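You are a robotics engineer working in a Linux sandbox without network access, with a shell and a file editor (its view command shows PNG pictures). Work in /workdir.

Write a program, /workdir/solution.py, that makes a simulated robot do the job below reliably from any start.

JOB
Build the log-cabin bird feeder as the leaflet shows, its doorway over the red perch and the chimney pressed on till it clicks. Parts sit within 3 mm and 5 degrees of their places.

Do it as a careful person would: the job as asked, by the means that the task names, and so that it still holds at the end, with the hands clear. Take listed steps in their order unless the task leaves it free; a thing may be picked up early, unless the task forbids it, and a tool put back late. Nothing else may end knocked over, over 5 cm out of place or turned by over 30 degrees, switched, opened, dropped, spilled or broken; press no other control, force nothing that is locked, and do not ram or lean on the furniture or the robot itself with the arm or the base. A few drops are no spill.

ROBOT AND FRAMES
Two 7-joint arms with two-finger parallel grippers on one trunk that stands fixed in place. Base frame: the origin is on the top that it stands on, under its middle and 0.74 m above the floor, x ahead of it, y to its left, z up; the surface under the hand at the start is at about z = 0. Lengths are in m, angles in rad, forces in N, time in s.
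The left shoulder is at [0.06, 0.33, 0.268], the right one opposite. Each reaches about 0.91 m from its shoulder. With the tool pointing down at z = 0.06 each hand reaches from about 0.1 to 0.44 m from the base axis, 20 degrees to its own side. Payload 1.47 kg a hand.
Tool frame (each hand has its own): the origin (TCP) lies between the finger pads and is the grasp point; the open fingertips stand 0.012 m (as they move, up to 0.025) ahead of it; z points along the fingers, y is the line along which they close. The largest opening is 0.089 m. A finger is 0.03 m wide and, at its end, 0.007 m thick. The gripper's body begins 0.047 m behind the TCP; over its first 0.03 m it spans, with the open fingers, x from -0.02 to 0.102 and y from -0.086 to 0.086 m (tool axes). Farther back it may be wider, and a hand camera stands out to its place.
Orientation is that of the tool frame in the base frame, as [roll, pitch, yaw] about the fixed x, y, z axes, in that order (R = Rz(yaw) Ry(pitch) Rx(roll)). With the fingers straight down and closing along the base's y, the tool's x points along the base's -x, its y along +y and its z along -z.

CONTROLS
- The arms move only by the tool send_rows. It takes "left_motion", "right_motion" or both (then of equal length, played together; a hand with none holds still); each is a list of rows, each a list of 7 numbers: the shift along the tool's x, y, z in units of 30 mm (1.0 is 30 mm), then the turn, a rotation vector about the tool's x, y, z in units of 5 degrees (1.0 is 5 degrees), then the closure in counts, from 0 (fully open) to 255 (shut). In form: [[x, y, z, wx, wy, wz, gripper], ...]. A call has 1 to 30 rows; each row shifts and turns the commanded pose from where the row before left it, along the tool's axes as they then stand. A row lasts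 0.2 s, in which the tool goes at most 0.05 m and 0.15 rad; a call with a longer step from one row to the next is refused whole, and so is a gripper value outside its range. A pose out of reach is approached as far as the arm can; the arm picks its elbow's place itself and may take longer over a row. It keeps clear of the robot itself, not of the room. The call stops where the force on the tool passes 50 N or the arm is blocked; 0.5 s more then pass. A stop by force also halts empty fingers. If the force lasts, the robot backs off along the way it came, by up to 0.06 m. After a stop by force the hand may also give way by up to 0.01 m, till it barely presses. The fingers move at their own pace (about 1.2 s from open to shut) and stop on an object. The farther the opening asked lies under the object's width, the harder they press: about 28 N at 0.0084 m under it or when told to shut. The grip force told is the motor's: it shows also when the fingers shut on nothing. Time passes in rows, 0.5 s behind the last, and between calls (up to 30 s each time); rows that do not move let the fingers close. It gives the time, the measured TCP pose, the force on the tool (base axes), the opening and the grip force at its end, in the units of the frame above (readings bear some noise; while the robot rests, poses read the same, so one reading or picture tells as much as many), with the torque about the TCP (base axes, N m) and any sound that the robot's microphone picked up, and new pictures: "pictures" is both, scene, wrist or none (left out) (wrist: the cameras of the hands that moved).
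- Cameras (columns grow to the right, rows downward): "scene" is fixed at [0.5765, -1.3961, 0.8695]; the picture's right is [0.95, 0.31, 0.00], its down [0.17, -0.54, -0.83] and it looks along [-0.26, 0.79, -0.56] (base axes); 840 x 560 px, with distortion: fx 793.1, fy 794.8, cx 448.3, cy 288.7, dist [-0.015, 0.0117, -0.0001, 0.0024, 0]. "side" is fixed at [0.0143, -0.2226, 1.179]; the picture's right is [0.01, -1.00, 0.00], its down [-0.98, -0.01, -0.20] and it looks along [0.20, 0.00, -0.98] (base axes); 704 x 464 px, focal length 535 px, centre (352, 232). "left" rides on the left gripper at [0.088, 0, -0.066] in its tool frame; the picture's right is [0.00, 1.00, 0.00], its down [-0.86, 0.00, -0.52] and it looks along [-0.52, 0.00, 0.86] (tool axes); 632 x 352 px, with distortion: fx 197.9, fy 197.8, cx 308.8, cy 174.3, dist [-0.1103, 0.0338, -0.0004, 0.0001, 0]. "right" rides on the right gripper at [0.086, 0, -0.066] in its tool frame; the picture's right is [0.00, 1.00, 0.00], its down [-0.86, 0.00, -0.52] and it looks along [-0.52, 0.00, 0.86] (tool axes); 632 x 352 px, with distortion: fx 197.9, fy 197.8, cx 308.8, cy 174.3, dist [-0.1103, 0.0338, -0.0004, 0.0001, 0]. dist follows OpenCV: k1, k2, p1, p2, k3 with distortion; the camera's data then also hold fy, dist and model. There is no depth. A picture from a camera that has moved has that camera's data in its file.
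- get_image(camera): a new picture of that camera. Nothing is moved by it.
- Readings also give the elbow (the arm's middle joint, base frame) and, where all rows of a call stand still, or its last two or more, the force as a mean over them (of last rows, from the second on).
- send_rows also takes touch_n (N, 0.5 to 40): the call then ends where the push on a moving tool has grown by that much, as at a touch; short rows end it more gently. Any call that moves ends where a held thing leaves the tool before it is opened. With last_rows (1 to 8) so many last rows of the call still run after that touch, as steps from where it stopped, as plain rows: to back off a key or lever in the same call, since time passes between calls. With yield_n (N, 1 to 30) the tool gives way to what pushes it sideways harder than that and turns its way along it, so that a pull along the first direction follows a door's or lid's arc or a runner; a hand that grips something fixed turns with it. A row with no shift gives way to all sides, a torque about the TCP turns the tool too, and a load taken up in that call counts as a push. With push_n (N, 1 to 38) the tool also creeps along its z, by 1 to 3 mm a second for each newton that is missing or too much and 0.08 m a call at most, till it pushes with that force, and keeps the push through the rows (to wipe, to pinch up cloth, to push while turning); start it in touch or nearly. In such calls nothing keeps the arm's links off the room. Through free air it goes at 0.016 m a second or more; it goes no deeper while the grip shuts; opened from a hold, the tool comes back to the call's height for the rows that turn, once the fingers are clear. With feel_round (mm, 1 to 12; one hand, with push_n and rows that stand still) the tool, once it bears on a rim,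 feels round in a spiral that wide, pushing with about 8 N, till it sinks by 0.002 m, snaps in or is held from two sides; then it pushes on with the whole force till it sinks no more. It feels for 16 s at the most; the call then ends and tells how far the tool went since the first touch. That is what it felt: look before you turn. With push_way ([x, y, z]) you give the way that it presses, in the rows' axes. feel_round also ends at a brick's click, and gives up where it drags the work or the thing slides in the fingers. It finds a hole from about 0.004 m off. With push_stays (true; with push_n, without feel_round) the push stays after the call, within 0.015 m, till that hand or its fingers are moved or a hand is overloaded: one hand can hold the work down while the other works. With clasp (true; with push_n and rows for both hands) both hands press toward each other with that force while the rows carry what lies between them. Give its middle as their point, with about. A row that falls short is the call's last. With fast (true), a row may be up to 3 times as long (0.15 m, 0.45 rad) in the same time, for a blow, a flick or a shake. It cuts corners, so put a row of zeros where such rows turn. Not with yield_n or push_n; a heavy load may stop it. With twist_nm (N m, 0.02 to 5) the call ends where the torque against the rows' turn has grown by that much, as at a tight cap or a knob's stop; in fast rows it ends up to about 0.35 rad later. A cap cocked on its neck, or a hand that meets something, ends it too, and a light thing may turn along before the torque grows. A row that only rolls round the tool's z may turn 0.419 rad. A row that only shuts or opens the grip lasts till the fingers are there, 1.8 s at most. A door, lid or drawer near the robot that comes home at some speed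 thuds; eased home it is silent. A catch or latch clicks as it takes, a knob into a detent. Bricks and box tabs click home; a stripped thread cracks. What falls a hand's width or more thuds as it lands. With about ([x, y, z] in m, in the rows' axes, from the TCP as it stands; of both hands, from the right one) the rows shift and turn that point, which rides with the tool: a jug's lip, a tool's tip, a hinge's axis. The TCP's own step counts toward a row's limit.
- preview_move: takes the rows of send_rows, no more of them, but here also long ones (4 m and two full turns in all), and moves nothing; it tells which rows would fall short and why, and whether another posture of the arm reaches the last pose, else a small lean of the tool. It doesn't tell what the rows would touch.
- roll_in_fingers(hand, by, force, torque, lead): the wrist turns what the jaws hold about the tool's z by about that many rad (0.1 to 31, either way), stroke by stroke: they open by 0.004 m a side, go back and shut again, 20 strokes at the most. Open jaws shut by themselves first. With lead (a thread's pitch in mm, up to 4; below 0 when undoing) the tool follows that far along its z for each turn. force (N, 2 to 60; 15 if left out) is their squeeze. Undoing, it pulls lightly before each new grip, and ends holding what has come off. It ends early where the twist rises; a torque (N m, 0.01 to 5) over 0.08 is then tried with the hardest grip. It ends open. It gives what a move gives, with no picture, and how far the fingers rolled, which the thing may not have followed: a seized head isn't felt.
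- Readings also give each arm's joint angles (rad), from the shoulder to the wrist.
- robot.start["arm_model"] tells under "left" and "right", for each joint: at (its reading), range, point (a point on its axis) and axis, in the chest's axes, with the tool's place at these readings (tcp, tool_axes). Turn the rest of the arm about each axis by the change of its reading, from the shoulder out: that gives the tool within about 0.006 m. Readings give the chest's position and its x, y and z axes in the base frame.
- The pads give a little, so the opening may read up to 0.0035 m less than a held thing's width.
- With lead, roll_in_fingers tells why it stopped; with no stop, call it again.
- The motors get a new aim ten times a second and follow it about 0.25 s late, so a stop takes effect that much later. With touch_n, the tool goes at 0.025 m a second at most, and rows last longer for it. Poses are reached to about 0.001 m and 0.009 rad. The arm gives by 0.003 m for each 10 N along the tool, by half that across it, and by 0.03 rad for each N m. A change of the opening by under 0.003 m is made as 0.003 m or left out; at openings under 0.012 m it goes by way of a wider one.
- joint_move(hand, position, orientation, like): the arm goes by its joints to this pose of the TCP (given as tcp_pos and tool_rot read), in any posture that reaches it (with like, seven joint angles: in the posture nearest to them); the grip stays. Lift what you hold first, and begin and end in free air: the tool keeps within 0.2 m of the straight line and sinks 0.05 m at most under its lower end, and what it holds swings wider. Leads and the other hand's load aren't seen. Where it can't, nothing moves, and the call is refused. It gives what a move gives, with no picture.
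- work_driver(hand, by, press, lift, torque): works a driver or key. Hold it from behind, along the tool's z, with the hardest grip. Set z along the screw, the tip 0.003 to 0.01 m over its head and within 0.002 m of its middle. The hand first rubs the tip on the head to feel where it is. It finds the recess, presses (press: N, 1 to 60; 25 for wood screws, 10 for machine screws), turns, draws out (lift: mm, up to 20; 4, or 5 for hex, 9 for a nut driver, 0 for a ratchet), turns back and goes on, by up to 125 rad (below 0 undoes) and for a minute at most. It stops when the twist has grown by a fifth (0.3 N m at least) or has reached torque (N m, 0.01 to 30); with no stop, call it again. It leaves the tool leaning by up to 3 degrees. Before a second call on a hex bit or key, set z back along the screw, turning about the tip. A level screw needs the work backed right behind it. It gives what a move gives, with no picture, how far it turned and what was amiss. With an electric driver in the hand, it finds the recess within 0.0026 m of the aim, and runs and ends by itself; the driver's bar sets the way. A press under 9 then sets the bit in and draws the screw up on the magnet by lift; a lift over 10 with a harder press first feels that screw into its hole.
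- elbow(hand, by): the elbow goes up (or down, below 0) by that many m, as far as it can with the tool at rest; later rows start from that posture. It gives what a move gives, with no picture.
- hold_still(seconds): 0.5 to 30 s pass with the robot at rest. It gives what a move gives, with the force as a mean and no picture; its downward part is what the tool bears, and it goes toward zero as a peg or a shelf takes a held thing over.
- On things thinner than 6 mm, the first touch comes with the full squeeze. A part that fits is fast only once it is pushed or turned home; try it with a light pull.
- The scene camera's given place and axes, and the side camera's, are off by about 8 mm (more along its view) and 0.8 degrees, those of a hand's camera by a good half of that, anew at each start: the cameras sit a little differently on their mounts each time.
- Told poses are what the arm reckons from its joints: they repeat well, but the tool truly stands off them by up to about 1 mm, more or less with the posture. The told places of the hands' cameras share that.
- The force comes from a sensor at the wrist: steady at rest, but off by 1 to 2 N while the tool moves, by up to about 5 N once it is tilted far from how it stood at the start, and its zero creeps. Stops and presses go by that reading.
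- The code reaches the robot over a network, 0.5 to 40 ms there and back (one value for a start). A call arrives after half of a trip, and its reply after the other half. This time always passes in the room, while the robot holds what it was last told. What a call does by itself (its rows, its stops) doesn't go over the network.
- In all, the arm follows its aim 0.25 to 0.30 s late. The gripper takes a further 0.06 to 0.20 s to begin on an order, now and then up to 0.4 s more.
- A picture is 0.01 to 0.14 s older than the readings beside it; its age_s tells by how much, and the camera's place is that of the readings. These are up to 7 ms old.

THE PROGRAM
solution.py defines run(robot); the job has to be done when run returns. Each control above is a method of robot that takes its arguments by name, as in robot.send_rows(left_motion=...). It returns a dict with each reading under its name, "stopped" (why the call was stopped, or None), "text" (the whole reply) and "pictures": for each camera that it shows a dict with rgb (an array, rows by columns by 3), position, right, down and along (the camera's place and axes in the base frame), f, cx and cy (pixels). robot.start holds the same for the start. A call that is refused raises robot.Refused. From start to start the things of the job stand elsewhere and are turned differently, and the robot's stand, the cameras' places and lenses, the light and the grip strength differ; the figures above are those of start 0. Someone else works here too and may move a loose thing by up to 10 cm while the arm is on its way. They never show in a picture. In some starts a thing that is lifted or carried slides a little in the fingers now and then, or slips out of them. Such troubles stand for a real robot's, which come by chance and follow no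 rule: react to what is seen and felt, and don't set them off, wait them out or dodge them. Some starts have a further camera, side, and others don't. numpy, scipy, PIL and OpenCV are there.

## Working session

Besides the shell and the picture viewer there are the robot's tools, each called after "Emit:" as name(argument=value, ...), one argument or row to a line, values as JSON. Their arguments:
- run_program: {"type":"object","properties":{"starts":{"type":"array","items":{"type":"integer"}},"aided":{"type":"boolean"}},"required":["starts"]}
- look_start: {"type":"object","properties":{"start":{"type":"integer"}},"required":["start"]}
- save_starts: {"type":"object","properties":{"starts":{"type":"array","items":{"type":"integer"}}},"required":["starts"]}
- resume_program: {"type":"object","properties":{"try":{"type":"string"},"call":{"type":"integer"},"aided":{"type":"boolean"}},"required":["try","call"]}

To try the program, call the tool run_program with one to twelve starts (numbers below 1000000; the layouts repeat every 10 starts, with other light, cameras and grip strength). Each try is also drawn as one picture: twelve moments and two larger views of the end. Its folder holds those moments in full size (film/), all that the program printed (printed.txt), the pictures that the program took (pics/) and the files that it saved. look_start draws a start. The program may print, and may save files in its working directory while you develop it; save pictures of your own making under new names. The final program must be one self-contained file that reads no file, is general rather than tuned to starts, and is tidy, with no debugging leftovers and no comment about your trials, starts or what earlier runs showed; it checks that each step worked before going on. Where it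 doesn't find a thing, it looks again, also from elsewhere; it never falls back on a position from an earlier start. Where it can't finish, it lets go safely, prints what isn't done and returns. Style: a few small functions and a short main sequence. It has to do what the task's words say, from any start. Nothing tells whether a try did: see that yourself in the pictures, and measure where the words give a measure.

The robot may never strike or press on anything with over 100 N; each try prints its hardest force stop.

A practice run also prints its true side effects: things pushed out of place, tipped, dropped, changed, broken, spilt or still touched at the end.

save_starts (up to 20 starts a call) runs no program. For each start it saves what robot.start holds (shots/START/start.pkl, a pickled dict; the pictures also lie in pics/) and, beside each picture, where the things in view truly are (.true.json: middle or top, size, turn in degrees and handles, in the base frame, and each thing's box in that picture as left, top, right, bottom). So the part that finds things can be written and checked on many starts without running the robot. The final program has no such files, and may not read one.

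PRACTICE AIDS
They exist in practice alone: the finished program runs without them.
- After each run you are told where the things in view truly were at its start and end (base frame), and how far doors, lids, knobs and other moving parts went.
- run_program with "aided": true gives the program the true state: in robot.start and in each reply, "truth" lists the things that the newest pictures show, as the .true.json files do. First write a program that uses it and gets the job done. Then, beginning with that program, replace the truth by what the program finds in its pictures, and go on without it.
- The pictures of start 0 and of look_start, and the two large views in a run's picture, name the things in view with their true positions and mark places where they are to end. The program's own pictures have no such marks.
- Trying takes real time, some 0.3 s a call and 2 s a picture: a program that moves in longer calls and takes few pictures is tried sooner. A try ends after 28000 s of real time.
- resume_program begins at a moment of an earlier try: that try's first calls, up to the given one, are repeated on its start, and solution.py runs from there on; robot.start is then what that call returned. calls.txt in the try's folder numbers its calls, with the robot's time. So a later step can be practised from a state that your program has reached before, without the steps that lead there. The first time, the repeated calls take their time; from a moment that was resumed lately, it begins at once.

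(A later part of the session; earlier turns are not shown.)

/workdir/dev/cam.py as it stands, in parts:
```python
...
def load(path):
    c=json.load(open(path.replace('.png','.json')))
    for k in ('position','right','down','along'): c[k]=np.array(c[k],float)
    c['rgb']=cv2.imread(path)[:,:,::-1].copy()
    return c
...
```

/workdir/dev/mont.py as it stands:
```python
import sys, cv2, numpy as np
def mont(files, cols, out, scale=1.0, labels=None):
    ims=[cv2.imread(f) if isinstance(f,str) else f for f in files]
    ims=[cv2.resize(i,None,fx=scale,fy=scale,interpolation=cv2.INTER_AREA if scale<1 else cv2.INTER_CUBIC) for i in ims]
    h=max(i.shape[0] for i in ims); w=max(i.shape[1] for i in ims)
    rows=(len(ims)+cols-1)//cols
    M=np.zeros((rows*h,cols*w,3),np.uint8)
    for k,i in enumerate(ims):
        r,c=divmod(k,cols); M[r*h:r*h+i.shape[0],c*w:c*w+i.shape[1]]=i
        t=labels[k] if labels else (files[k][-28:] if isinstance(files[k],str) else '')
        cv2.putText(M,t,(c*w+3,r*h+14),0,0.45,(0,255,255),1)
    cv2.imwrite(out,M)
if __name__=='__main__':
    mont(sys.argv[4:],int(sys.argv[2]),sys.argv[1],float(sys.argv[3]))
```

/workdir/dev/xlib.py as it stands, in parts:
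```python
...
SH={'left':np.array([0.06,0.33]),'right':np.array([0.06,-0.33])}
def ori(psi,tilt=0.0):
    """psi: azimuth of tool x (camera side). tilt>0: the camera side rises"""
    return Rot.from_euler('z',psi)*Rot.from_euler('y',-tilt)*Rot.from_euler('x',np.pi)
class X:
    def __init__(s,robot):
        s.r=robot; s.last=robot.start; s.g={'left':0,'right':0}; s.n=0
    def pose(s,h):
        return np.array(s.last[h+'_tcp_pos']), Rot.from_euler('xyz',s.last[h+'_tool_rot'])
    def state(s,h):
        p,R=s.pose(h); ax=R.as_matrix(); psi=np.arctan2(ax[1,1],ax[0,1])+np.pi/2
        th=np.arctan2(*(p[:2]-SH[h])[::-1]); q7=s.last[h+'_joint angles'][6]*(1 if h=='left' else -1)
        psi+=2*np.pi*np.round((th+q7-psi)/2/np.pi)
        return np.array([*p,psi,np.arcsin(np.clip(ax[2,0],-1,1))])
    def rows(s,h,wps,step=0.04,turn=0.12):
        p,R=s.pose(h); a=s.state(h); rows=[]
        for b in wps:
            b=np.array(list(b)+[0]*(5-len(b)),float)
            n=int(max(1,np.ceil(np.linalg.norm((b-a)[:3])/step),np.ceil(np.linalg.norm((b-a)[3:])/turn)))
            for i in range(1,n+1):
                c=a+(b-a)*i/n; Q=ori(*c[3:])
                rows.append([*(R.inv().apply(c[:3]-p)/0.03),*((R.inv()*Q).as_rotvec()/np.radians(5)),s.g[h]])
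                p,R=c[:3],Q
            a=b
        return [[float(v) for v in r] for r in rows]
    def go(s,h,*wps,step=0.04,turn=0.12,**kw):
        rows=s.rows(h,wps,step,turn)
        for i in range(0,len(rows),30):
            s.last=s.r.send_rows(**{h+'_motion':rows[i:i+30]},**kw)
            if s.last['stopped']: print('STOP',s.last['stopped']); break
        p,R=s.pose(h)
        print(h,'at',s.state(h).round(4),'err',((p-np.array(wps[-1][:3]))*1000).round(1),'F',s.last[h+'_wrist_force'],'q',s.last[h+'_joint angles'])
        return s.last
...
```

```bash
cd /workdir; grep -v '^left at' runs/005*/printed.txt | head -32
```

```text
zero [  299.7  -260.4   170.6 -1568.7   199. ] [-0.3, 0.0, 0.4] 7.7
zero [  299.8  -260.3   170.6 -1568.7   199. ] [-0.3, 0.3, 0.3] 8.4
zero [  299.8  -260.3   170.6 -1568.7   199. ] [-0.2, 0.3, 0.2] 9.1
y+.3 [  299.8  -260.3   170.6 -1568.7   199. ] [-0.3, 0.0, 0.2] 9.9
y+.3 [  299.9  -260.3   170.6 -1568.7   199. ] [-0.1, 0.4, 0.4] 10.6
y+.3 [  299.9  -260.3   170.6 -1568.7   199. ] [-0.1, 0.3, 0.3] 11.3
y+.3 [  298.7  -260.4   170.3 -1568.7   199. ] [-0.1, 0.4, 0.4] 12.1
y+.3 [  298.9  -260.4   170.3 -1568.7   199. ] [0.0, 0.4, 0.1] 12.8
y+.3 [  298.9  -260.4   170.3 -1568.7   199. ] [-0.1, 0.3, 0.1] 13.6
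y-.3 [  298.8  -260.4   170.3 -1568.7   199. ] [0.1, 0.2, 0.3] 14.3
y-.3 [  298.8  -260.4   170.3 -1568.7   199. ] [0.0, 0.3, 0.1] 15.0
y-.3 [  298.8  -260.4   170.3 -1568.7   199. ] [0.0, 0.2, 0.3] 15.8
y-.3 [  300.1  -260.1   170.4 -1568.7   199. ] [0.0, 0.1, 0.2] 16.5
y-.3 [  299.9  -260.1   170.3 -1568.7   199. ] [0.0, 0.3, 0.0] 17.2
y-.3 [  299.9  -260.1   170.4 -1568.7   199. ] [-0.1, 0.2, 0.0] 18.0
rz2.6 [  299.9  -260.1   170.4 -1568.7   199. ] [0.0, 0.3, 0.2] 18.7
rz2.6 [  299.9  -260.2   170.4 -1577.7   199. ] [0.0, 0.3, 0.2] 19.4
rz2.6 [  299.9  -260.2   170.3 -1577.7   199. ] [0.1, 0.3, 0.2] 20.2
rz2.6 [  299.9  -260.2   170.4 -1577.7   199. ] [0.1, 0.2, 0.1] 20.9
rz2.6 [  300.   -260.2   170.3 -1585.7   199. ] [0.1, 0.3, 0.1] 21.6
rz2.6 [  300.   -260.2   170.3 -1585.7   199. ] [0.1, 0.0, 0.1] 22.4
servo [  300.   -260.5   169.6 -1570.9   199. ] [0.0, 0.1, 0.2] 23.1
servo [  299.9  -259.3   170.5 -1572.9   199. ] [0.0, -0.1, 0.2] 23.9
servo [  300.1  -260.3   170.2 -1572.9   199. ] [-0.3, 0.1, 0.3] 24.6
servo [  300.2  -259.3   169.2 -1567.7   205. ] [-0.3, 0.2, -0.1] 25.4
servo [  300.2  -259.9   170.8 -1568.7   204. ] [0.0, 0.2, 0.4] 26.1
dz3 [  300.3  -261.    167.8 -1568.7   203. ] [-0.2, 0.6, 0.2] 26.9
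dz3 [  300.3  -260.9   164.3 -1568.7   203. ] [-0.1, 0.4, 0.4] 27.6
dz3 [  300.5  -262.1   161.5 -1568.7   204. ] [-0.4, 0.1, 0.2] 28.4
dz3 [  299.6  -263.    158.6 -1566.7   204. ] [-0.4, 0.3, 0.2] 29.1
dz3 [  299.9  -263.3   155.5 -1568.7   202. ] [0.0, -0.2, 0.0] 29.8
time: 29.8
```

```bash
cd /workdir; python3 - <<'E'
s=open('dev/xlib.py').read()
s=s.replace("s.n=0\n","s.n=0\n        s.cmd={h:s.state(h) for h in SH}\n")
s=s.replace("p,R=s.pose(h); a=s.state(h); rows=[]","a=s.cmd[h]; p,R=a[:3],ori(*a[3:]); rows=[]")
s=s.replace("""        p,R=s.pose(h)
        print(h,'at',s.state(h).round(4),'err',((p-np.array(wps[-1][:3]))*1000).round(1),'F',s.last[h+'_wrist_force'],'q',s.last[h+'_joint angles'])""","""        s.cmd[h]=np.array(list(wps[-1])+[0]*(5-len(wps[-1])),float); p,R=s.pose(h)
        e=(p-s.cmd[h][:3])*1000; er=(R*ori(*s.cmd[h][3:]).inv()).as_rotvec()*1000
        print(h,'at',s.cmd[h].round(3),'err',e.round(1),er.round(0),'F',s.last[h+'_wrist_force'],*(['q',s.last[h+'_joint angles']] if s.v else []))
        if s.last['stopped'] or np.abs(e).max()>4: s.cmd[h]=s.state(h)""")
s=s.replace("class X:\n","class X:\n    v=True\n")
open('dev/xlib.py','w').write(s)
E
cat > dev/e1.py <<'E'
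def run(robot):
    x=X(robot); pi=np.pi; h='left'; x.v=False
    rng=np.random.default_rng(0)
    x.go('left',(0.33,0.1,0.25,-pi/2),(0.3,-0.26,0.2,-pi/2,0.2))
    T=np.array([0.3,-0.26,0.18,-pi/2,0.2])
    for dz,da in ((0.0012,0.01),(0.0025,0.02),(0.005,0.04),(0.01,0.08),(0.03,0.11)):
        print(dz,da)
        for i in range(4):
            t=T+rng.normal(size=5)*[0.01,0.01,0.003,0.05,0.02]
            x.go(h,t+[0,0,dz,da,0],t)
    print('settled first')
    for dz,da in ((0.0012,0.01),(0.0025,0.02),(0.005,0.04)):
        print(dz,da)
        for i in range(3):
            t=T+rng.normal(size=5)*[0.01,0.01,0.003,0.05,0.02]
            x.go(h,t+[0,0,dz,da,0]);x.go(h,t)
    r=robot.get_image(camera='left')
    print([t for t in r['truth']['things'] if 'floor' in t['name']] if isinstance(r['truth'],dict) else [t for t in r['truth'] if 'floor' in t['name']])
E
cat dev/xlib.py dev/e1.py > solution.py
```

```text
(no output)
```

Emit:
run_program(
  starts=[3],
  aided=true,
)

```text
start 3: the program ran to its end; ended at 40 s after 40 calls; force stops 0; side effects: none; picture: runs/006_start3/film.png
truly, at the start (base frame, m): long log middle [0.295, -0.107, 0.01], turned 8.0 degrees; long log middle [0.302, -0.044, 0.01], turned 2.0 degrees; long log middle [0.292, 0.013, 0.01], turned 3.0 degrees; long log middle [0.296, 0.068, 0.01], turned 0.0 degrees; long log middle [0.261, 0.124, 0.01], turned -5.0 degrees; short log middle [0.162, -0.464, 0.01], turned -74.0 degrees; short log middle [0.234, -0.465, 0.01], turned -87.0 degrees; short log middle [0.155, -0.634, 0.01], turned -108.0 degrees; short log middle [0.239, -0.654, 0.01], turned -95.0 degrees; door block middle [0.192, 0.214, 0.01], turned -71.0 degrees; feeder gable middle [0.365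, -0.654, 0.035], turned -86.0 degrees; door block middle [0.274, 0.201, 0.01], turned -81.0 degrees; feeder gable middle [0.402, -0.712, 0.035], turned -98.0 degrees; seed cup middle [0.341, 0.222, 0.02], turned -82.0 degrees; feeder roof middle [0.4, -0.509, 0.047], turned -94.0 degrees; feeder chimney middle [0.505, 0.051, 0.02], turned -166.0 degrees
truly, at the end (base frame, m): long log middle [0.295, -0.107, 0.01], turned 8.0 degrees; long log middle [0.302, -0.044, 0.01], turned 2.0 degrees; long log middle [0.292, 0.013, 0.01], turned 3.0 degrees; long log middle [0.296, 0.068, 0.01], turned 0.0 degrees; long log middle [0.261, 0.124, 0.01], turned -5.0 degrees; short log middle [0.162, -0.464, 0.01], turned -74.0 degrees; short log middle [0.234, -0.465, 0.01], turned -87.0 degrees; short log middle [0.155, -0.634, 0.01], turned -108.0 degrees; short log middle [0.239, -0.654, 0.01], turned -95.0 degrees; feeder gable middle [0.365, -0.654, 0.035], turned -86.0 degrees; door block middle [0.274, 0.201, 0.01], turned -81.0 degrees; feeder gable middle [0.402, -0.712, 0.035], turned -98.0 degrees; seed cup middle [0.341, 0.222, 0.02], turned -82.0 degrees; feeder roof middle [0.4, -0.509, 0.047], turned -94.0 degrees; feeder chimney middle [0.505, 0.051, 0.02], turned -166.0 degrees; feeder floor middle [0.292, -0.26, 0.066], turned -90.0 degrees
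.297 -0.244  0.184 -1.539  0.156] err [0.1 0.3 0.4] [-1.  4. -0.] F [0.0, 0.0, 0.3]
left at [ 0.301 -0.253  0.183 -1.602  0.236] err [-0.1  0.2  0.2] [ 0.  2. -1.] F [-0.2, 0.0, 0.2]
left at [ 0.287 -0.267  0.183 -1.568  0.24 ] err [0.2 0.5 0.5] [-5.  2.  1.] F [-0.4, 0.0, 0.3]
0.03 0.11
left at [ 0.302 -0.266  0.179 -1.625  0.174] err [-0.5  0.   0.2] [ 1. -2.  1.] F [-0.5, 0.1, 0.2]
left at [ 0.306 -0.254  0.184 -1.609  0.234] err [0.5 0.2 0.3] [-0.  2. -1.] F [0.0, 0.1, 0.0]
left at [ 0.297 -0.244  0.179 -1.608  0.205] err [ 0.9  0.8 -0. ] [ 3.  0. -1.] F [-0.3, 0.2, 0.2]
left at [ 0.31  -0.258  0.178 -1.638  0.172] err [ 0.2 -0.   0.3] [-1.  0.  1.] F [0.1, 0.1, -0.5]
settled first
0.0012 0.01
left at [ 0.305 -0.25   0.181 -1.615  0.217] err [-0.2  0.5 -0. ] [-1. -1. -1.] F [-0.1, 0.0, 0.4]
left at [ 0.305 -0.25   0.18  -1.625  0.217] err [0.3 0.2 0.3] [-1.  1. -1.] F [-0.2, 0.1, 0.6]
left at [ 0.287 -0.267  0.183 -1.673  0.208] err [ 0.1  0.  -0.2] [-1.  4.  3.] F [-0.4, 0.2, 0.3]
left at [ 0.287 -0.267  0.182 -1.683  0.208] err [0.6 0.2 0. ] [-1.  4.  4.] F [-0.3, 0.3, 0.0]
left at [ 0.294 -0.259  0.181 -1.551  0.214] err [-0.3 -0.5  0.2] [-4.  1. -1.] F [0.0, -0.3, 0.3]
left at [ 0.294 -0.259  0.18  -1.561  0.214] err [0.2 0.8 0.4] [-4.  2. -2.] F [-0.1, 0.2, 0.3]
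0.0025 0.02
left at [ 0.292 -0.246  0.185 -1.509  0.223] err [-0.3  0.4 -0.2] [-4.  1. -2.] F [-0.2, 0.0, 0.2]
left at [ 0.292 -0.246  0.182 -1.529  0.223] err [0.1 0.5 0.2] [-4.  1.  2.] F [-0.4, -0.2, 0.4]
left at [ 0.308 -0.252  0.183 -1.622  0.197] err [ 0.4 -0.2  0.6] [1. 4. 3.] F [-0.3, 0.1, 0.2]
left at [ 0.308 -0.252  0.18  -1.642  0.197] err [0.1 0.3 0.3] [ 0.  1. -4.] F [-0.1, -0.2, 0.0]
left at [ 0.292 -0.274  0.183 -1.579  0.179] err [ 0.4  0.4 -0.6] [ 3. -2.  1.] F [-0.3, 0.0, 0.3]
left at [ 0.292 -0.274  0.181 -1.599  0.179] err [-0.1  0.5  0.3] [ 1. -4.  3.] F [-0.3, 0.0, 0.2]
0.005 0.04
left at [ 0.29  -0.257  0.186 -1.465  0.2  ] err [ 0.9  0.1 -0.4] [-4. -1.  3.] F [-0.1, -0.1, 0.1]
left at [ 0.29  -0.257  0.181 -1.505  0.2  ] err [-0.4  0.2  0.1] [-4. -2.  2.] F [0.0, -0.2, 0.1]
left at [ 0.31  -0.246  0.188 -1.649  0.225] err [ 0.2  0.4 -0.6] [-2.  4. -1.] F [-0.3, 0.1, -0.1]
left at [ 0.31  -0.246  0.183 -1.689  0.225] err [ 0.5 -0.   0.3] [-2.  2. -0.] F [-0.3, -0.2, 0.3]
left at [ 0.303 -0.256  0.186 -1.512  0.206] err [ 0.3  0.1 -0.6] [2. 2. 1.] F [-0.3, 0.1, 0.4]
left at [ 0.303 -0.256  0.181 -1.552  0.206] err [-0.1 -0.2  0.4] [ 2. -0.  6.] F [-0.2, -0.2, 0.2]
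[]
```

```bash
cd /workdir; sed -e 's/.*err//' -e 's/ F .*//' runs/006*/printed.txt | head -28
```

```text
 [ 0.  -0.3  0. ] [ 4.  2. -1.]
0.0012 0.01
 [ 0.2 -0.6  0.3] [-1.  4.  5.]
 [ 0.7 -0.1  0.5] [-1. -1.  0.]
 [0.  0.1 0.3] [-1. -1.  2.]
 [0.8 0.  0.1] [-1.  2.  2.]
0.0025 0.02
 [ 0.7 -0.3 -0.1] [ 2.  0. -2.]
 [ 0.4 -0.3  0.3] [-2.  4.  3.]
 [-0.5 -0.   0.8] [-2.  2. -2.]
 [0.5 0.1 0.2] [3. 1. 2.]
0.005 0.04
 [ 0.4  0.2 -0. ] [ 1.  0. -2.]
 [ 0.1 -0.1  0.6] [ 1. -1.  3.]
 [-0.4 -0.3  0. ] [-2.  5. -1.]
 [0.1 0.5 0.2] [-0.  1.  2.]
0.01 0.08
 [ 0.1 -0.2  0.2] [-2. -2.  4.]
 [0.1 0.3 0.4] [-1.  4. -0.]
 [-0.1  0.2  0.2] [ 0.  2. -1.]
 [0.2 0.5 0.5] [-5.  2.  1.]
0.03 0.11
 [-0.5  0.   0.2] [ 1. -2.  1.]
 [0.5 0.2 0.3] [-0.  2. -1.]
 [ 0.9  0.8 -0. ] [ 3.  0. -1.]
 [ 0.2 -0.   0.3] [-1.  0.  1.]
settled first
0.0012 0.01
```

```bash
cd /workdir; cat > dev/e1.py <<'E'
def run(robot):
    x=X(robot); pi=np.pi; x.v=True; log=[]
    def view(h,tag,*wps):
        x.go(h,*wps,wps[-1]); r=robot.get_image(camera=h)
        log.append(dict(tag=tag,h=h,pic=r['pictures'][h],truth=r.get('truth'),pose=x.pose(h)))
    x.go('right',(0.2,-0.65,0.28,-pi/2,0.0))
    view('left','survey',(0.27,0.2,0.28,-pi/2,0.3))
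    view('left','survey',(0.27,0.05,0.28,-pi/2,0.3))
    view('left','base',(0.3,-0.2,0.26,-pi/2,0.2))
    view('left','base',(0.26,-0.295,0.18,-pi/2,0.2))
    view('left','base',(0.355,-0.295,0.18,-pi/2,0.2))
    view('left','base',(0.3,-0.26,0.19,0,0.1))
    view('left','base',(0.3,-0.24,0.19,pi/2-0.3,0.1))
    x.go('left',(0.3,0.2,0.25,-pi/2,0))
    view('right','survey',(0.29,-0.62,0.28,-pi/2,0.2))
    view('right','survey',(0.29,-0.47,0.28,-pi/2,0.2))
    view('right','base',(0.3,-0.26,0.2,-pi/2,0.1))
    view('right','base',(0.305,-0.33,0.18,0,0))
    view('right','base',(0.305,-0.19,0.18,0,0))
    view('right','base',(0.3,-0.24,0.2,pi/2,0.1))
    pickle.dump(log,open('log.pkl','wb'))
    print('\n'*40,'.'*1500)
E
cat dev/xlib.py dev/e1.py > solution.py
```

```text
(no output)
```

Emit:
run_program(
  starts=[0,1,4,6,8,9],
  aided=true,
)

```text
start 0: the program ran to its end; ended at 41 s after 28 calls; force stops 0; side effects: none; picture: runs/007_start0/film.png
truly, at the start (base frame, m): long log middle [0.25, -0.108, 0.01], turned 5.0 degrees; long log middle [0.273, -0.049, 0.01], turned -2.0 degrees; long log middle [0.251, 0.007, 0.01], turned -2.0 degrees; long log middle [0.273, 0.059, 0.01], turned 6.0 degrees; long log middle [0.27, 0.124, 0.01], turned 2.0 degrees; short log middle [0.166, -0.48, 0.01], turned -108.0 degrees; short log middle [0.244, -0.483, 0.01], turned -83.0 degrees; short log middle [0.159, -0.65, 0.01], turned -101.0 degrees; short log middle [0.234, -0.679, 0.01], turned -92.0 degrees; door block middle [0.199, 0.208, 0.01], turned -84.0 degrees; feeder gable middle [0.383, -0.661, 0.035], turned -90.0 degrees; door block middle [0.256, 0.221, 0.01], turned -97.0 degrees; feeder gable middle [0.46, -0.722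, 0.035], turned -75.0 degrees; seed cup middle [0.331, 0.218, 0.02], turned -71.0 degrees; feeder roof middle [0.379, -0.496, 0.047], turned -88.0 degrees; feeder chimney middle [0.497, 0.172, 0.02], turned -170.0 degrees
truly, at the end (base frame, m): long log middle [0.25, -0.108, 0.01], turned 5.0 degrees; long log middle [0.273, -0.049, 0.01], turned -2.0 degrees; long log middle [0.251, 0.007, 0.01], turned -2.0 degrees; long log middle [0.273, 0.059, 0.01], turned 6.0 degrees; long log middle [0.27, 0.124, 0.01], turned 2.0 degrees; short log middle [0.166, -0.48, 0.01], turned -108.0 degrees; short log middle [0.244, -0.483, 0.01], turned -83.0 degrees; short log middle [0.159, -0.65, 0.01], turned -101.0 degrees; short log middle [0.234, -0.679, 0.01], turned -92.0 degrees; door block middle [0.199, 0.208, 0.01], turned -84.0 degrees; feeder gable middle [0.383, -0.661, 0.035], turned -90.0 degrees; door block middle [0.256, 0.221, 0.01], turned -97.0 degrees; feeder gable middle [0.46, -0.722, 0.035], turned -75.0 degrees; seed cup middle [0.331, 0.218, 0.02], turned -71.0 degrees; feeder roof middle [0.379, -0.496, 0.047], turned -88.0 degrees; feeder chimney middle [0.497, 0.172, 0.02], turned -170.0 degrees
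, 2.58, -0.309, 1.332, -0.756]
right at [ 0.29  -0.62   0.28  -1.571  0.2  ] err [-0.6 -1.1  0.2] [-2. -2. -1.] F [0.1, -0.1, 0.4] q [-1.072, -0.501, 0.206, 2.398, -0.033, 1.079, 0.702]
right at [ 0.29  -0.47   0.28  -1.571  0.2  ] err [ 0.   0.  -0.4] [-2.  1. -0.] F [0.0, -0.1, 0.2] q [-0.901, -0.899, 0.365, 2.59, 0.127, 1.295, 0.895]
right at [ 0.3   -0.26   0.2   -1.571  0.1  ] err [-0.1  0.7 -0.8] [-1. -0. -1.] F [0.0, 0.0, 0.1] q [-0.576, -1.079, 0.777, 2.709, 0.578, 1.379, 1.316]
right at [ 0.305 -0.33   0.18   0.     0.   ] err [ 0.1  0.1 -0.4] [-2. -2. -0.] F [0.0, -0.1, -0.2] q [-0.293, -0.822, 0.279, 2.826, 0.223, 1.127, -0.199]
right at [ 0.305 -0.19   0.18   0.     0.   ] err [-0.4  0.6 -1.1] [-2.  0.  0.] F [0.0, -0.4, -0.1] q [-0.117, -0.738, 0.597, 2.716, 0.433, 1.112, 0.147]
right at [ 0.3   -0.24   0.2    1.571  0.1  ] err [ 0.   0.2 -0.8] [-6.  2.  4.] F [-0.2, 0.1, -0.1] q [0.204, -0.789, 0.073, 2.777, 0.159, 1.136, -1.384]








































 .........................................................................................................................................................................................................................................................................................................................................................................................................................................................................................................................................................................................................................................................................................................................................................................................................................................................................................................................................................................................................................................................................................................................................................................................................................................................................................................................................................................................................................................................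...................................................................................................

start 1: the program ran to its end; ended at 41 s after 28 calls; force stops 0; side effects: none; picture: runs/007_start1/film.png
truly, at the start (base frame, m): long log middle [0.315, -0.096, 0.01], turned 0.0 degrees; long log middle [0.294, -0.041, 0.01], turned -2.0 degrees; long log middle [0.209, 0.006, 0.01], turned 1.0 degrees; long log middle [0.276, 0.063, 0.01], turned 7.0 degrees; long log middle [0.277, 0.131, 0.01], turned -1.0 degrees; short log middle [0.175, -0.457, 0.01], turned -91.0 degrees; short log middle [0.26, -0.482, 0.01], turned -90.0 degrees; short log middle [0.083, -0.563, 0.01], turned -122.0 degrees; short log middle [0.181, -0.676, 0.01], turned -99.0 degrees; door block middle [0.104, 0.132, 0.01], turned -87.0 degrees; feeder gable middle [0.386, -0.651, 0.035], turned -88.0 degrees; door block middle [0.281, 0.214, 0.01], turned -106.0 degrees; feeder gable middle [0.392, -0.721, 0.035], turned -99.0 degrees; seed cup middle [0.436, 0.099, 0.02], turned -102.0 degrees; feeder roof middle [0.387, -0.499, 0.047], turned -87.0 degrees; feeder chimney middle [0.348, 0.184, 0.02], turned -170.0 degrees
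truly, at the end (base frame, m): long log middle [0.315, -0.096, 0.01], turned 0.0 degrees; long log middle [0.294, -0.041, 0.01], turned -2.0 degrees; long log middle [0.209, 0.006, 0.01], turned 1.0 degrees; long log middle [0.276, 0.063, 0.01], turned 7.0 degrees; long log middle [0.277, 0.131, 0.01], turned -1.0 degrees; short log middle [0.175, -0.457, 0.01], turned -91.0 degrees; short log middle [0.26, -0.482, 0.01], turned -90.0 degrees; short log middle [0.083, -0.563, 0.01], turned -122.0 degrees; short log middle [0.181, -0.676, 0.01], turned -99.0 degrees; door block middle [0.104, 0.132, 0.01], turned -87.0 degrees; feeder gable middle [0.386, -0.651, 0.035], turned -88.0 degrees; door block middle [0.281, 0.214, 0.01], turned -106.0 degrees; feeder gable middle [0.392, -0.721, 0.035], turned -99.0 degrees; seed cup middle [0.436, 0.099, 0.02], turned -102.0 degrees; feeder roof middle [0.387, -0.499, 0.047], turned -87.0 degrees; feeder chimney middle [0.348, 0.184, 0.02], turned -170.0 degrees
99, -0.787, -0.387, 2.58, -0.276, 1.321, -0.789]
right at [ 0.29  -0.62   0.28  -1.571  0.2  ] err [-0.3  0.6 -0.9] [ 1.  2. -3.] F [0.2, 0.1, -0.3] q [-1.077, -0.501, 0.213, 2.4, -0.03, 1.08, 0.703]
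right at [ 0.29  -0.47   0.28  -1.571  0.2  ] err [-0.2  0.9 -0.8] [ 1.  2. -3.] F [0.0, -0.1, -0.5] q [-0.904, -0.901, 0.368, 2.59, 0.133, 1.297, 0.894]
right at [ 0.3   -0.26   0.2   -1.571  0.1  ] err [-0.6  0.7 -0.6] [-3.  2.  2.] F [0.5, 0.2, -0.2] q [-0.579, -1.084, 0.778, 2.707, 0.579, 1.384, 1.311]
right at [ 0.305 -0.33   0.18   0.     0.   ] err [-0.7  0.9 -0.4] [2. 0. 5.] F [0.3, 0.1, 0.3] q [-0.309, -0.827, 0.291, 2.824, 0.237, 1.134, -0.215]
right at [ 0.305 -0.19   0.18   0.     0.   ] err [-1.   1.6 -0.6] [0. 0. 4.] F [0.5, 0.0, 0.0] q [-0.136, -0.749, 0.614, 2.712, 0.45, 1.122, 0.129]
right at [ 0.3   -0.24   0.2    1.571  0.1  ] err [-1.1  0.8 -0.7] [1. 2. 0.] F [0.4, 0.0, 0.2] q [0.208, -0.794, 0.068, 2.779, 0.162, 1.138, -1.382]








































 ............................................................................................................................................................................................................................................................................................................................................................................................................................................................................................................................................................................................................................................................................................................................................................................................................................................................................................................................................................................................................................................................................................................................................................................................................................................................................................................................................................................................................................................................................................................................................................

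start 4: the program ran to its end; ended at 39 s after 28 calls; force stops 0; side effects: none; picture: runs/007_start4/film.png
truly, at the start (base frame, m): long log middle [0.266, -0.114, 0.01], turned 2.0 degrees; long log middle [0.258, -0.047, 0.01], turned -1.0 degrees; long log middle [0.282, 0.005, 0.01], turned 0.0 degrees; long log middle [0.269, 0.054, 0.01], turned 2.0 degrees; long log middle [0.213, 0.109, 0.01], turned -6.0 degrees; short log middle [0.159, -0.477, 0.01], turned -64.0 degrees; short log middle [0.239, -0.488, 0.01], turned -89.0 degrees; short log middle [0.108, -0.665, 0.01], turned -59.0 degrees; short log middle [0.228, -0.673, 0.01], turned -93.0 degrees; door block middle [0.161, 0.186, 0.01], turned -129.0 degrees; feeder gable middle [0.445, -0.644, 0.035], turned -96.0 degrees; door block middle [0.295, 0.174, 0.01], turned -78.0 degrees; feeder gable middle [0.467, -0.725, 0.035], turned -114.0 degrees; seed cup middle [0.447, 0.109, 0.02], turned -117.0 degrees; feeder roof middle [0.394, -0.5, 0.047], turned -93.0 degrees; feeder chimney middle [0.353, 0.229, 0.02], turned -152.0 degrees
truly, at the end (base frame, m): long log middle [0.266, -0.114, 0.01], turned 2.0 degrees; long log middle [0.258, -0.047, 0.01], turned -1.0 degrees; long log middle [0.282, 0.005, 0.01], turned 0.0 degrees; long log middle [0.269, 0.054, 0.01], turned 2.0 degrees; long log middle [0.213, 0.109, 0.01], turned -6.0 degrees; short log middle [0.159, -0.477, 0.01], turned -64.0 degrees; short log middle [0.239, -0.488, 0.01], turned -89.0 degrees; short log middle [0.108, -0.665, 0.01], turned -59.0 degrees; short log middle [0.228, -0.673, 0.01], turned -93.0 degrees; door block middle [0.161, 0.186, 0.01], turned -129.0 degrees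; feeder gable middle [0.445, -0.644, 0.035], turned -96.0 degrees; door block middle [0.295, 0.174, 0.01], turned -78.0 degrees; feeder gable middle [0.467, -0.725, 0.035], turned -114.0 degrees; seed cup middle [0.447, 0.109, 0.02], turned -117.0 degrees; feeder roof middle [0.394, -0.5, 0.047], turned -93.0 degrees; feeder chimney middle [0.353, 0.229, 0.02], turned -152.0 degrees
75, -0.3, 2.574, -0.215, 1.304, -0.86]
right at [ 0.29  -0.62   0.28  -1.571  0.2  ] err [ 0.1  0.5 -0.6] [ 3.  1. -0.] F [-0.1, -0.1, 0.1] q [-0.831, -0.487, 0.005, 2.396, -0.148, 1.091, 0.803]
right at [ 0.29  -0.47   0.28  -1.571  0.2  ] err [-0.8  0.  -0.7] [ 1.  1. -0.] F [0.2, -0.1, 0.0] q [-0.707, -0.855, 0.227, 2.594, 0.0, 1.286, 1.023]
right at [ 0.3   -0.26   0.2   -1.571  0.1  ] err [-1.2  0.1 -0.9] [-3.  2.  4.] F [0.0, 0.2, 0.1] q [-0.405, -0.962, 0.658, 2.726, 0.442, 1.293, 1.45]
right at [ 0.305 -0.33   0.18   0.     0.   ] err [-0.9  0.5 -0.1] [4. 2. 3.] F [0.1, 0.0, -0.1] q [-0.122, -0.799, 0.113, 2.829, 0.094, 1.112, -0.087]
right at [ 0.305 -0.19   0.18   0.     0.   ] err [-1.2  0.8 -0.5] [-2.  2.  2.] F [0.3, -0.1, 0.1] q [0.077, -0.675, 0.422, 2.724, 0.297, 1.07, 0.267]
right at [ 0.3   -0.24   0.2    1.571  0.1  ] err [-0.8  0.3 -0.7] [ 1. -1.  5.] F [0.3, 0.1, -0.1] q [0.386, -0.799, -0.094, 2.784, 0.031, 1.124, -1.269]








































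 ............................................................................................................................................................................................................................................................................................................................................................................................................................................................................................................................................................................................................................................................................................................................................................................................................................................................................................................................................................................................................................................................................................................................................................................................................................................................................................................................................................................................................................................................................................................................................................

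start 6: the program ran to its end; ended at 40 s after 28 calls; force stops 0; side effects: none; picture: runs/007_start6/film.png
truly, at the start (base frame, m): long log middle [0.256, -0.108, 0.01], turned 6.0 degrees; long log middle [0.24, -0.046, 0.01], turned 5.0 degrees; long log middle [0.309, 0.015, 0.01], turned 3.0 degrees; long log middle [0.282, 0.06, 0.01], turned 0.0 degrees; long log middle [0.19, 0.12, 0.01], turned -2.0 degrees; short log middle [0.16, -0.472, 0.01], turned -96.0 degrees; short log middle [0.274, -0.473, 0.01], turned -92.0 degrees; short log middle [0.162, -0.661, 0.01], turned -76.0 degrees; short log middle [0.241, -0.704, 0.01], turned -88.0 degrees; door block middle [0.093, 0.069, 0.01], turned -117.0 degrees; feeder gable middle [0.405, -0.653, 0.035], turned -85.0 degrees; door block middle [0.272, 0.182, 0.01], turned -96.0 degrees; feeder gable middle [0.377, -0.715, 0.035], turned -103.0 degrees; seed cup middle [0.34, 0.213, 0.02], turned -76.0 degrees; feeder roof middle [0.41, -0.498, 0.047], turned -90.0 degrees; feeder chimney middle [0.326, 0.12, 0.02], turned 170.0 degrees
truly, at the end (base frame, m): long log middle [0.256, -0.108, 0.01], turned 6.0 degrees; long log middle [0.24, -0.046, 0.01], turned 5.0 degrees; long log middle [0.309, 0.015, 0.01], turned 3.0 degrees; long log middle [0.282, 0.06, 0.01], turned 0.0 degrees; long log middle [0.19, 0.12, 0.01], turned -2.0 degrees; short log middle [0.16, -0.472, 0.01], turned -96.0 degrees; short log middle [0.274, -0.473, 0.01], turned -92.0 degrees; short log middle [0.162, -0.661, 0.01], turned -76.0 degrees; short log middle [0.241, -0.704, 0.01], turned -88.0 degrees; door block middle [0.093, 0.069, 0.01], turned -117.0 degrees; feeder gable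 middle [0.405, -0.653, 0.035], turned -85.0 degrees; door block middle [0.272, 0.182, 0.01], turned -96.0 degrees; feeder gable middle [0.377, -0.715, 0.035], turned -103.0 degrees; seed cup middle [0.34, 0.213, 0.02], turned -76.0 degrees; feeder roof middle [0.41, -0.498, 0.047], turned -90.0 degrees; feeder chimney middle [0.326, 0.12, 0.02], turned 170.0 degrees
426, 2.576, -0.311, 1.328, -0.761]
right at [ 0.29  -0.62   0.28  -1.571  0.2  ] err [ 0.6 -0.4 -0.2] [ 1. -2. -4.] F [0.0, 0.0, 0.2] q [-0.833, -0.485, 0.005, 2.395, -0.148, 1.089, 0.806]
right at [ 0.29  -0.47   0.28  -1.571  0.2  ] err [-0.4  0.2 -0.7] [ 1. -2. -4.] F [-0.1, -0.4, -0.2] q [-0.707, -0.855, 0.229, 2.594, 0.002, 1.285, 1.026]
right at [ 0.3   -0.26   0.2   -1.571  0.1  ] err [-0.4  0.1 -0.6] [-3.  2. -3.] F [-0.1, -0.2, -0.5] q [-0.407, -0.958, 0.66, 2.723, 0.442, 1.293, 1.456]
right at [ 0.305 -0.33   0.18   0.     0.   ] err [ 0.3 -0.2 -0.4] [-0. -0. -0.] F [-0.1, -0.3, 0.1] q [-0.11, -0.794, 0.103, 2.827, 0.082, 1.107, -0.073]
right at [ 0.305 -0.19   0.18   0.     0.   ] err [-0.1  1.1 -0.5] [-0.  0. -1.] F [0.0, -0.4, -0.1] q [0.07, -0.674, 0.428, 2.723, 0.3, 1.066, 0.265]
right at [ 0.3   -0.24   0.2    1.571  0.1  ] err [ 0.4  0.7 -0.7] [-2. -2. -2.] F [-0.4, 0.2, 0.1] q [0.4, -0.794, -0.105, 2.78, 0.019, 1.121, -1.253]








































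 ............................................................................................................................................................................................................................................................................................................................................................................................................................................................................................................................................................................................................................................................................................................................................................................................................................................................................................................................................................................................................................................................................................................................................................................................................................................................................................................................................................................................................................................................................................................................................................

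start 8: the program ran to its end; ended at 40 s after 28 calls; force stops 0; side effects: none; picture: runs/007_start8/film.png
truly, at the start (base frame, m): long log middle [0.308, -0.097, 0.01], turned -2.0 degrees; long log middle [0.292, -0.047, 0.01], turned 3.0 degrees; long log middle [0.268, 0.015, 0.01], turned -1.0 degrees; long log middle [0.28, 0.063, 0.01], turned -1.0 degrees; long log middle [0.333, 0.12, 0.01], turned -6.0 degrees; short log middle [0.162, -0.416, 0.01], turned -103.0 degrees; short log middle [0.238, -0.479, 0.01], turned -84.0 degrees; short log middle [0.096, -0.603, 0.01], turned -122.0 degrees; short log middle [0.2, -0.677, 0.01], turned -84.0 degrees; door block middle [0.164, 0.2, 0.01], turned -110.0 degrees; feeder gable middle [0.418, -0.656, 0.035], turned -95.0 degrees; door block middle [0.263, 0.211, 0.01], turned -82.0 degrees; feeder gable middle [0.41, -0.719, 0.035], turned -79.0 degrees; seed cup middle [0.325, 0.202, 0.02], turned -92.0 degrees; feeder roof middle [0.376, -0.516, 0.047], turned -88.0 degrees; feeder chimney middle [0.493, 0.19, 0.02], turned 171.0 degrees
truly, at the end (base frame, m): long log middle [0.308, -0.097, 0.01], turned -2.0 degrees; long log middle [0.292, -0.047, 0.01], turned 3.0 degrees; long log middle [0.268, 0.015, 0.01], turned -1.0 degrees; long log middle [0.28, 0.063, 0.01], turned -1.0 degrees; long log middle [0.333, 0.12, 0.01], turned -6.0 degrees; short log middle [0.162, -0.416, 0.01], turned -103.0 degrees; short log middle [0.238, -0.479, 0.01], turned -84.0 degrees; short log middle [0.096, -0.603, 0.01], turned -122.0 degrees; short log middle [0.2, -0.677, 0.01], turned -84.0 degrees; door block middle [0.164, 0.2, 0.01], turned -110.0 degrees; feeder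 gable middle [0.418, -0.656, 0.035], turned -95.0 degrees; door block middle [0.263, 0.211, 0.01], turned -82.0 degrees; feeder gable middle [0.41, -0.719, 0.035], turned -79.0 degrees; seed cup middle [0.325, 0.202, 0.02], turned -92.0 degrees; feeder roof middle [0.376, -0.516, 0.047], turned -88.0 degrees; feeder chimney middle [0.493, 0.19, 0.02], turned 171.0 degrees
89, 2.576, -0.279, 1.323, -0.791]
right at [ 0.29  -0.62   0.28  -1.571  0.2  ] err [ 0.1 -0.3 -0.1] [-1.  4. -4.] F [0.1, -0.6, 0.0] q [-1.072, -0.497, 0.209, 2.395, -0.035, 1.082, 0.71]
right at [ 0.29  -0.47   0.28  -1.571  0.2  ] err [-0.2 -0.2  0.4] [-1.  2. -4.] F [0.3, -0.3, -0.4] q [-0.902, -0.895, 0.367, 2.585, 0.127, 1.297, 0.897]
right at [ 0.3   -0.26   0.2   -1.571  0.1  ] err [ 0.  -0.1 -0.7] [-1. -2. -3.] F [0.1, -0.5, 0.0] q [-0.576, -1.079, 0.773, 2.709, 0.574, 1.377, 1.318]
right at [ 0.305 -0.33   0.18   0.     0.   ] err [ 0.7 -0.6  0.1] [ 1. -0. -2.] F [0.3, -0.3, 0.0] q [-0.305, -0.817, 0.284, 2.82, 0.229, 1.129, -0.204]
right at [ 0.305 -0.19   0.18   0.     0.   ] err [ 0.2  0.5 -0.2] [ 1.  2. -2.] F [0.2, -0.3, 0.0] q [-0.129, -0.74, 0.602, 2.71, 0.438, 1.119, 0.141]
right at [ 0.3   -0.24   0.2    1.571  0.1  ] err [ 0.7  0.  -0.6] [-3.  4. -1.] F [0.1, -0.2, -0.1] q [0.211, -0.785, 0.061, 2.773, 0.154, 1.136, -1.379]








































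 ............................................................................................................................................................................................................................................................................................................................................................................................................................................................................................................................................................................................................................................................................................................................................................................................................................................................................................................................................................................................................................................................................................................................................................................................................................................................................................................................................................................................................................................................................................................................................................

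start 9: the program ran to its end; ended at 40 s after 28 calls; force stops 0; side effects: none; picture: runs/007_start9/film.png
truly, at the start (base frame, m): long log middle [0.327, -0.104, 0.01], turned -3.0 degrees; long log middle [0.29, -0.043, 0.01], turned 3.0 degrees; long log middle [0.272, 0.016, 0.01], turned -1.0 degrees; long log middle [0.249, 0.067, 0.01], turned -1.0 degrees; long log middle [0.298, 0.115, 0.01], turned 1.0 degrees; short log middle [0.156, -0.488, 0.01], turned -62.0 degrees; short log middle [0.251, -0.472, 0.01], turned -105.0 degrees; short log middle [0.176, -0.678, 0.01], turned -66.0 degrees; short log middle [0.252, -0.654, 0.01], turned -92.0 degrees; door block middle [0.086, 0.093, 0.01], turned -114.0 degrees; feeder gable middle [0.367, -0.653, 0.035], turned -91.0 degrees; door block middle [0.237, 0.191, 0.01], turned -85.0 degrees; feeder gable middle [0.451, -0.708, 0.035], turned -80.0 degrees; seed cup middle [0.44, 0.09, 0.02], turned -83.0 degrees; feeder roof middle [0.391, -0.513, 0.047], turned -89.0 degrees; feeder chimney middle [0.501, 0.192, 0.02], turned 167.0 degrees
truly, at the end (base frame, m): long log middle [0.327, -0.104, 0.01], turned -3.0 degrees; long log middle [0.29, -0.043, 0.01], turned 3.0 degrees; long log middle [0.272, 0.016, 0.01], turned -1.0 degrees; long log middle [0.249, 0.067, 0.01], turned -1.0 degrees; long log middle [0.298, 0.115, 0.01], turned 1.0 degrees; short log middle [0.156, -0.488, 0.01], turned -62.0 degrees; short log middle [0.251, -0.472, 0.01], turned -105.0 degrees; short log middle [0.176, -0.678, 0.01], turned -66.0 degrees; short log middle [0.252, -0.654, 0.01], turned -92.0 degrees; door block middle [0.086, 0.093, 0.01], turned -114.0 degrees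; feeder gable middle [0.367, -0.653, 0.035], turned -91.0 degrees; door block middle [0.237, 0.191, 0.01], turned -85.0 degrees; feeder gable middle [0.451, -0.708, 0.035], turned -80.0 degrees; seed cup middle [0.44, 0.09, 0.02], turned -83.0 degrees; feeder roof middle [0.391, -0.513, 0.047], turned -89.0 degrees; feeder chimney middle [0.501, 0.192, 0.02], turned 167.0 degrees
22, 2.59, -0.152, 1.286, -0.913]
right at [ 0.29  -0.62   0.28  -1.571  0.2  ] err [ 0.3  1.1 -1.2] [-1.  0. -0.] F [-0.2, -0.7, 0.6] q [-1.072, -0.503, 0.211, 2.403, -0.03, 1.079, 0.703]
right at [ 0.29  -0.47   0.28  -1.571  0.2  ] err [-0.4  0.9 -0.8] [-1. -2. -1.] F [0.1, -0.9, 0.5] q [-0.897, -0.901, 0.365, 2.594, 0.129, 1.293, 0.897]
right at [ 0.3   -0.26   0.2   -1.571  0.1  ] err [-0.3  1.  -2.1] [-5. -1. -1.] F [0.1, -0.3, 0.1] q [-0.576, -1.08, 0.782, 2.709, 0.579, 1.377, 1.319]
right at [ 0.305 -0.33   0.18   0.     0.   ] err [ 0.6  0.1 -0.8] [-2.  5.  0.] F [-0.2, 0.0, -0.2] q [-0.295, -0.813, 0.281, 2.82, 0.222, 1.127, -0.197]
right at [ 0.305 -0.19   0.18   0.     0.   ] err [-0.7  1.2 -1.1] [-2.  4.  0.] F [-0.1, -0.7, 0.0] q [-0.119, -0.735, 0.597, 2.71, 0.431, 1.115, 0.148]
right at [ 0.3   -0.24   0.2    1.571  0.1  ] err [-0.2  0.4 -0.8] [-2. -2.  1.] F [0.1, 0.0, -0.2] q [0.209, -0.794, 0.066, 2.779, 0.155, 1.133, -1.379]








































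 ............................................................................................................................................................................................................................................................................................................................................................................................................................................................................................................................................................................................................................................................................................................................................................................................................................................................................................................................................................................................................................................................................................................................................................................................................................................................................................................................................................................................................................................................................................................................................................
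```

```bash
cd /workdir; ls runs/007_start0 | tr '\n' ' '; python3 - <<'E'
import pickle,sys,cv2,numpy as np
sys.path.insert(0,'dev')
from mont import mont
ims=[];lab=[]
for s in (0,1,4,6,8,9):
    L=pickle.load(open(f'runs/007_start{s}/log.pkl','rb'))
    fl=[t for e in L for t in (e['truth']['things'] if isinstance(e['truth'],dict) else e['truth'] or []) if 'floor' in t['name']]
    print(s,fl[:1])
    if s in (0,1,4,9):
      for i in (0,2,8): ims.append(L[i]['pic']['rgb'][:,:,::-1].copy()); lab.append(f'{s} {i}')
mont(ims,3,'v/a.png',1,lab)
E
```

```text
calls.txt film film.png log.pkl pics printed.txt solution.py 0 []
1 []
4 []
6 []
8 []
9 []
```

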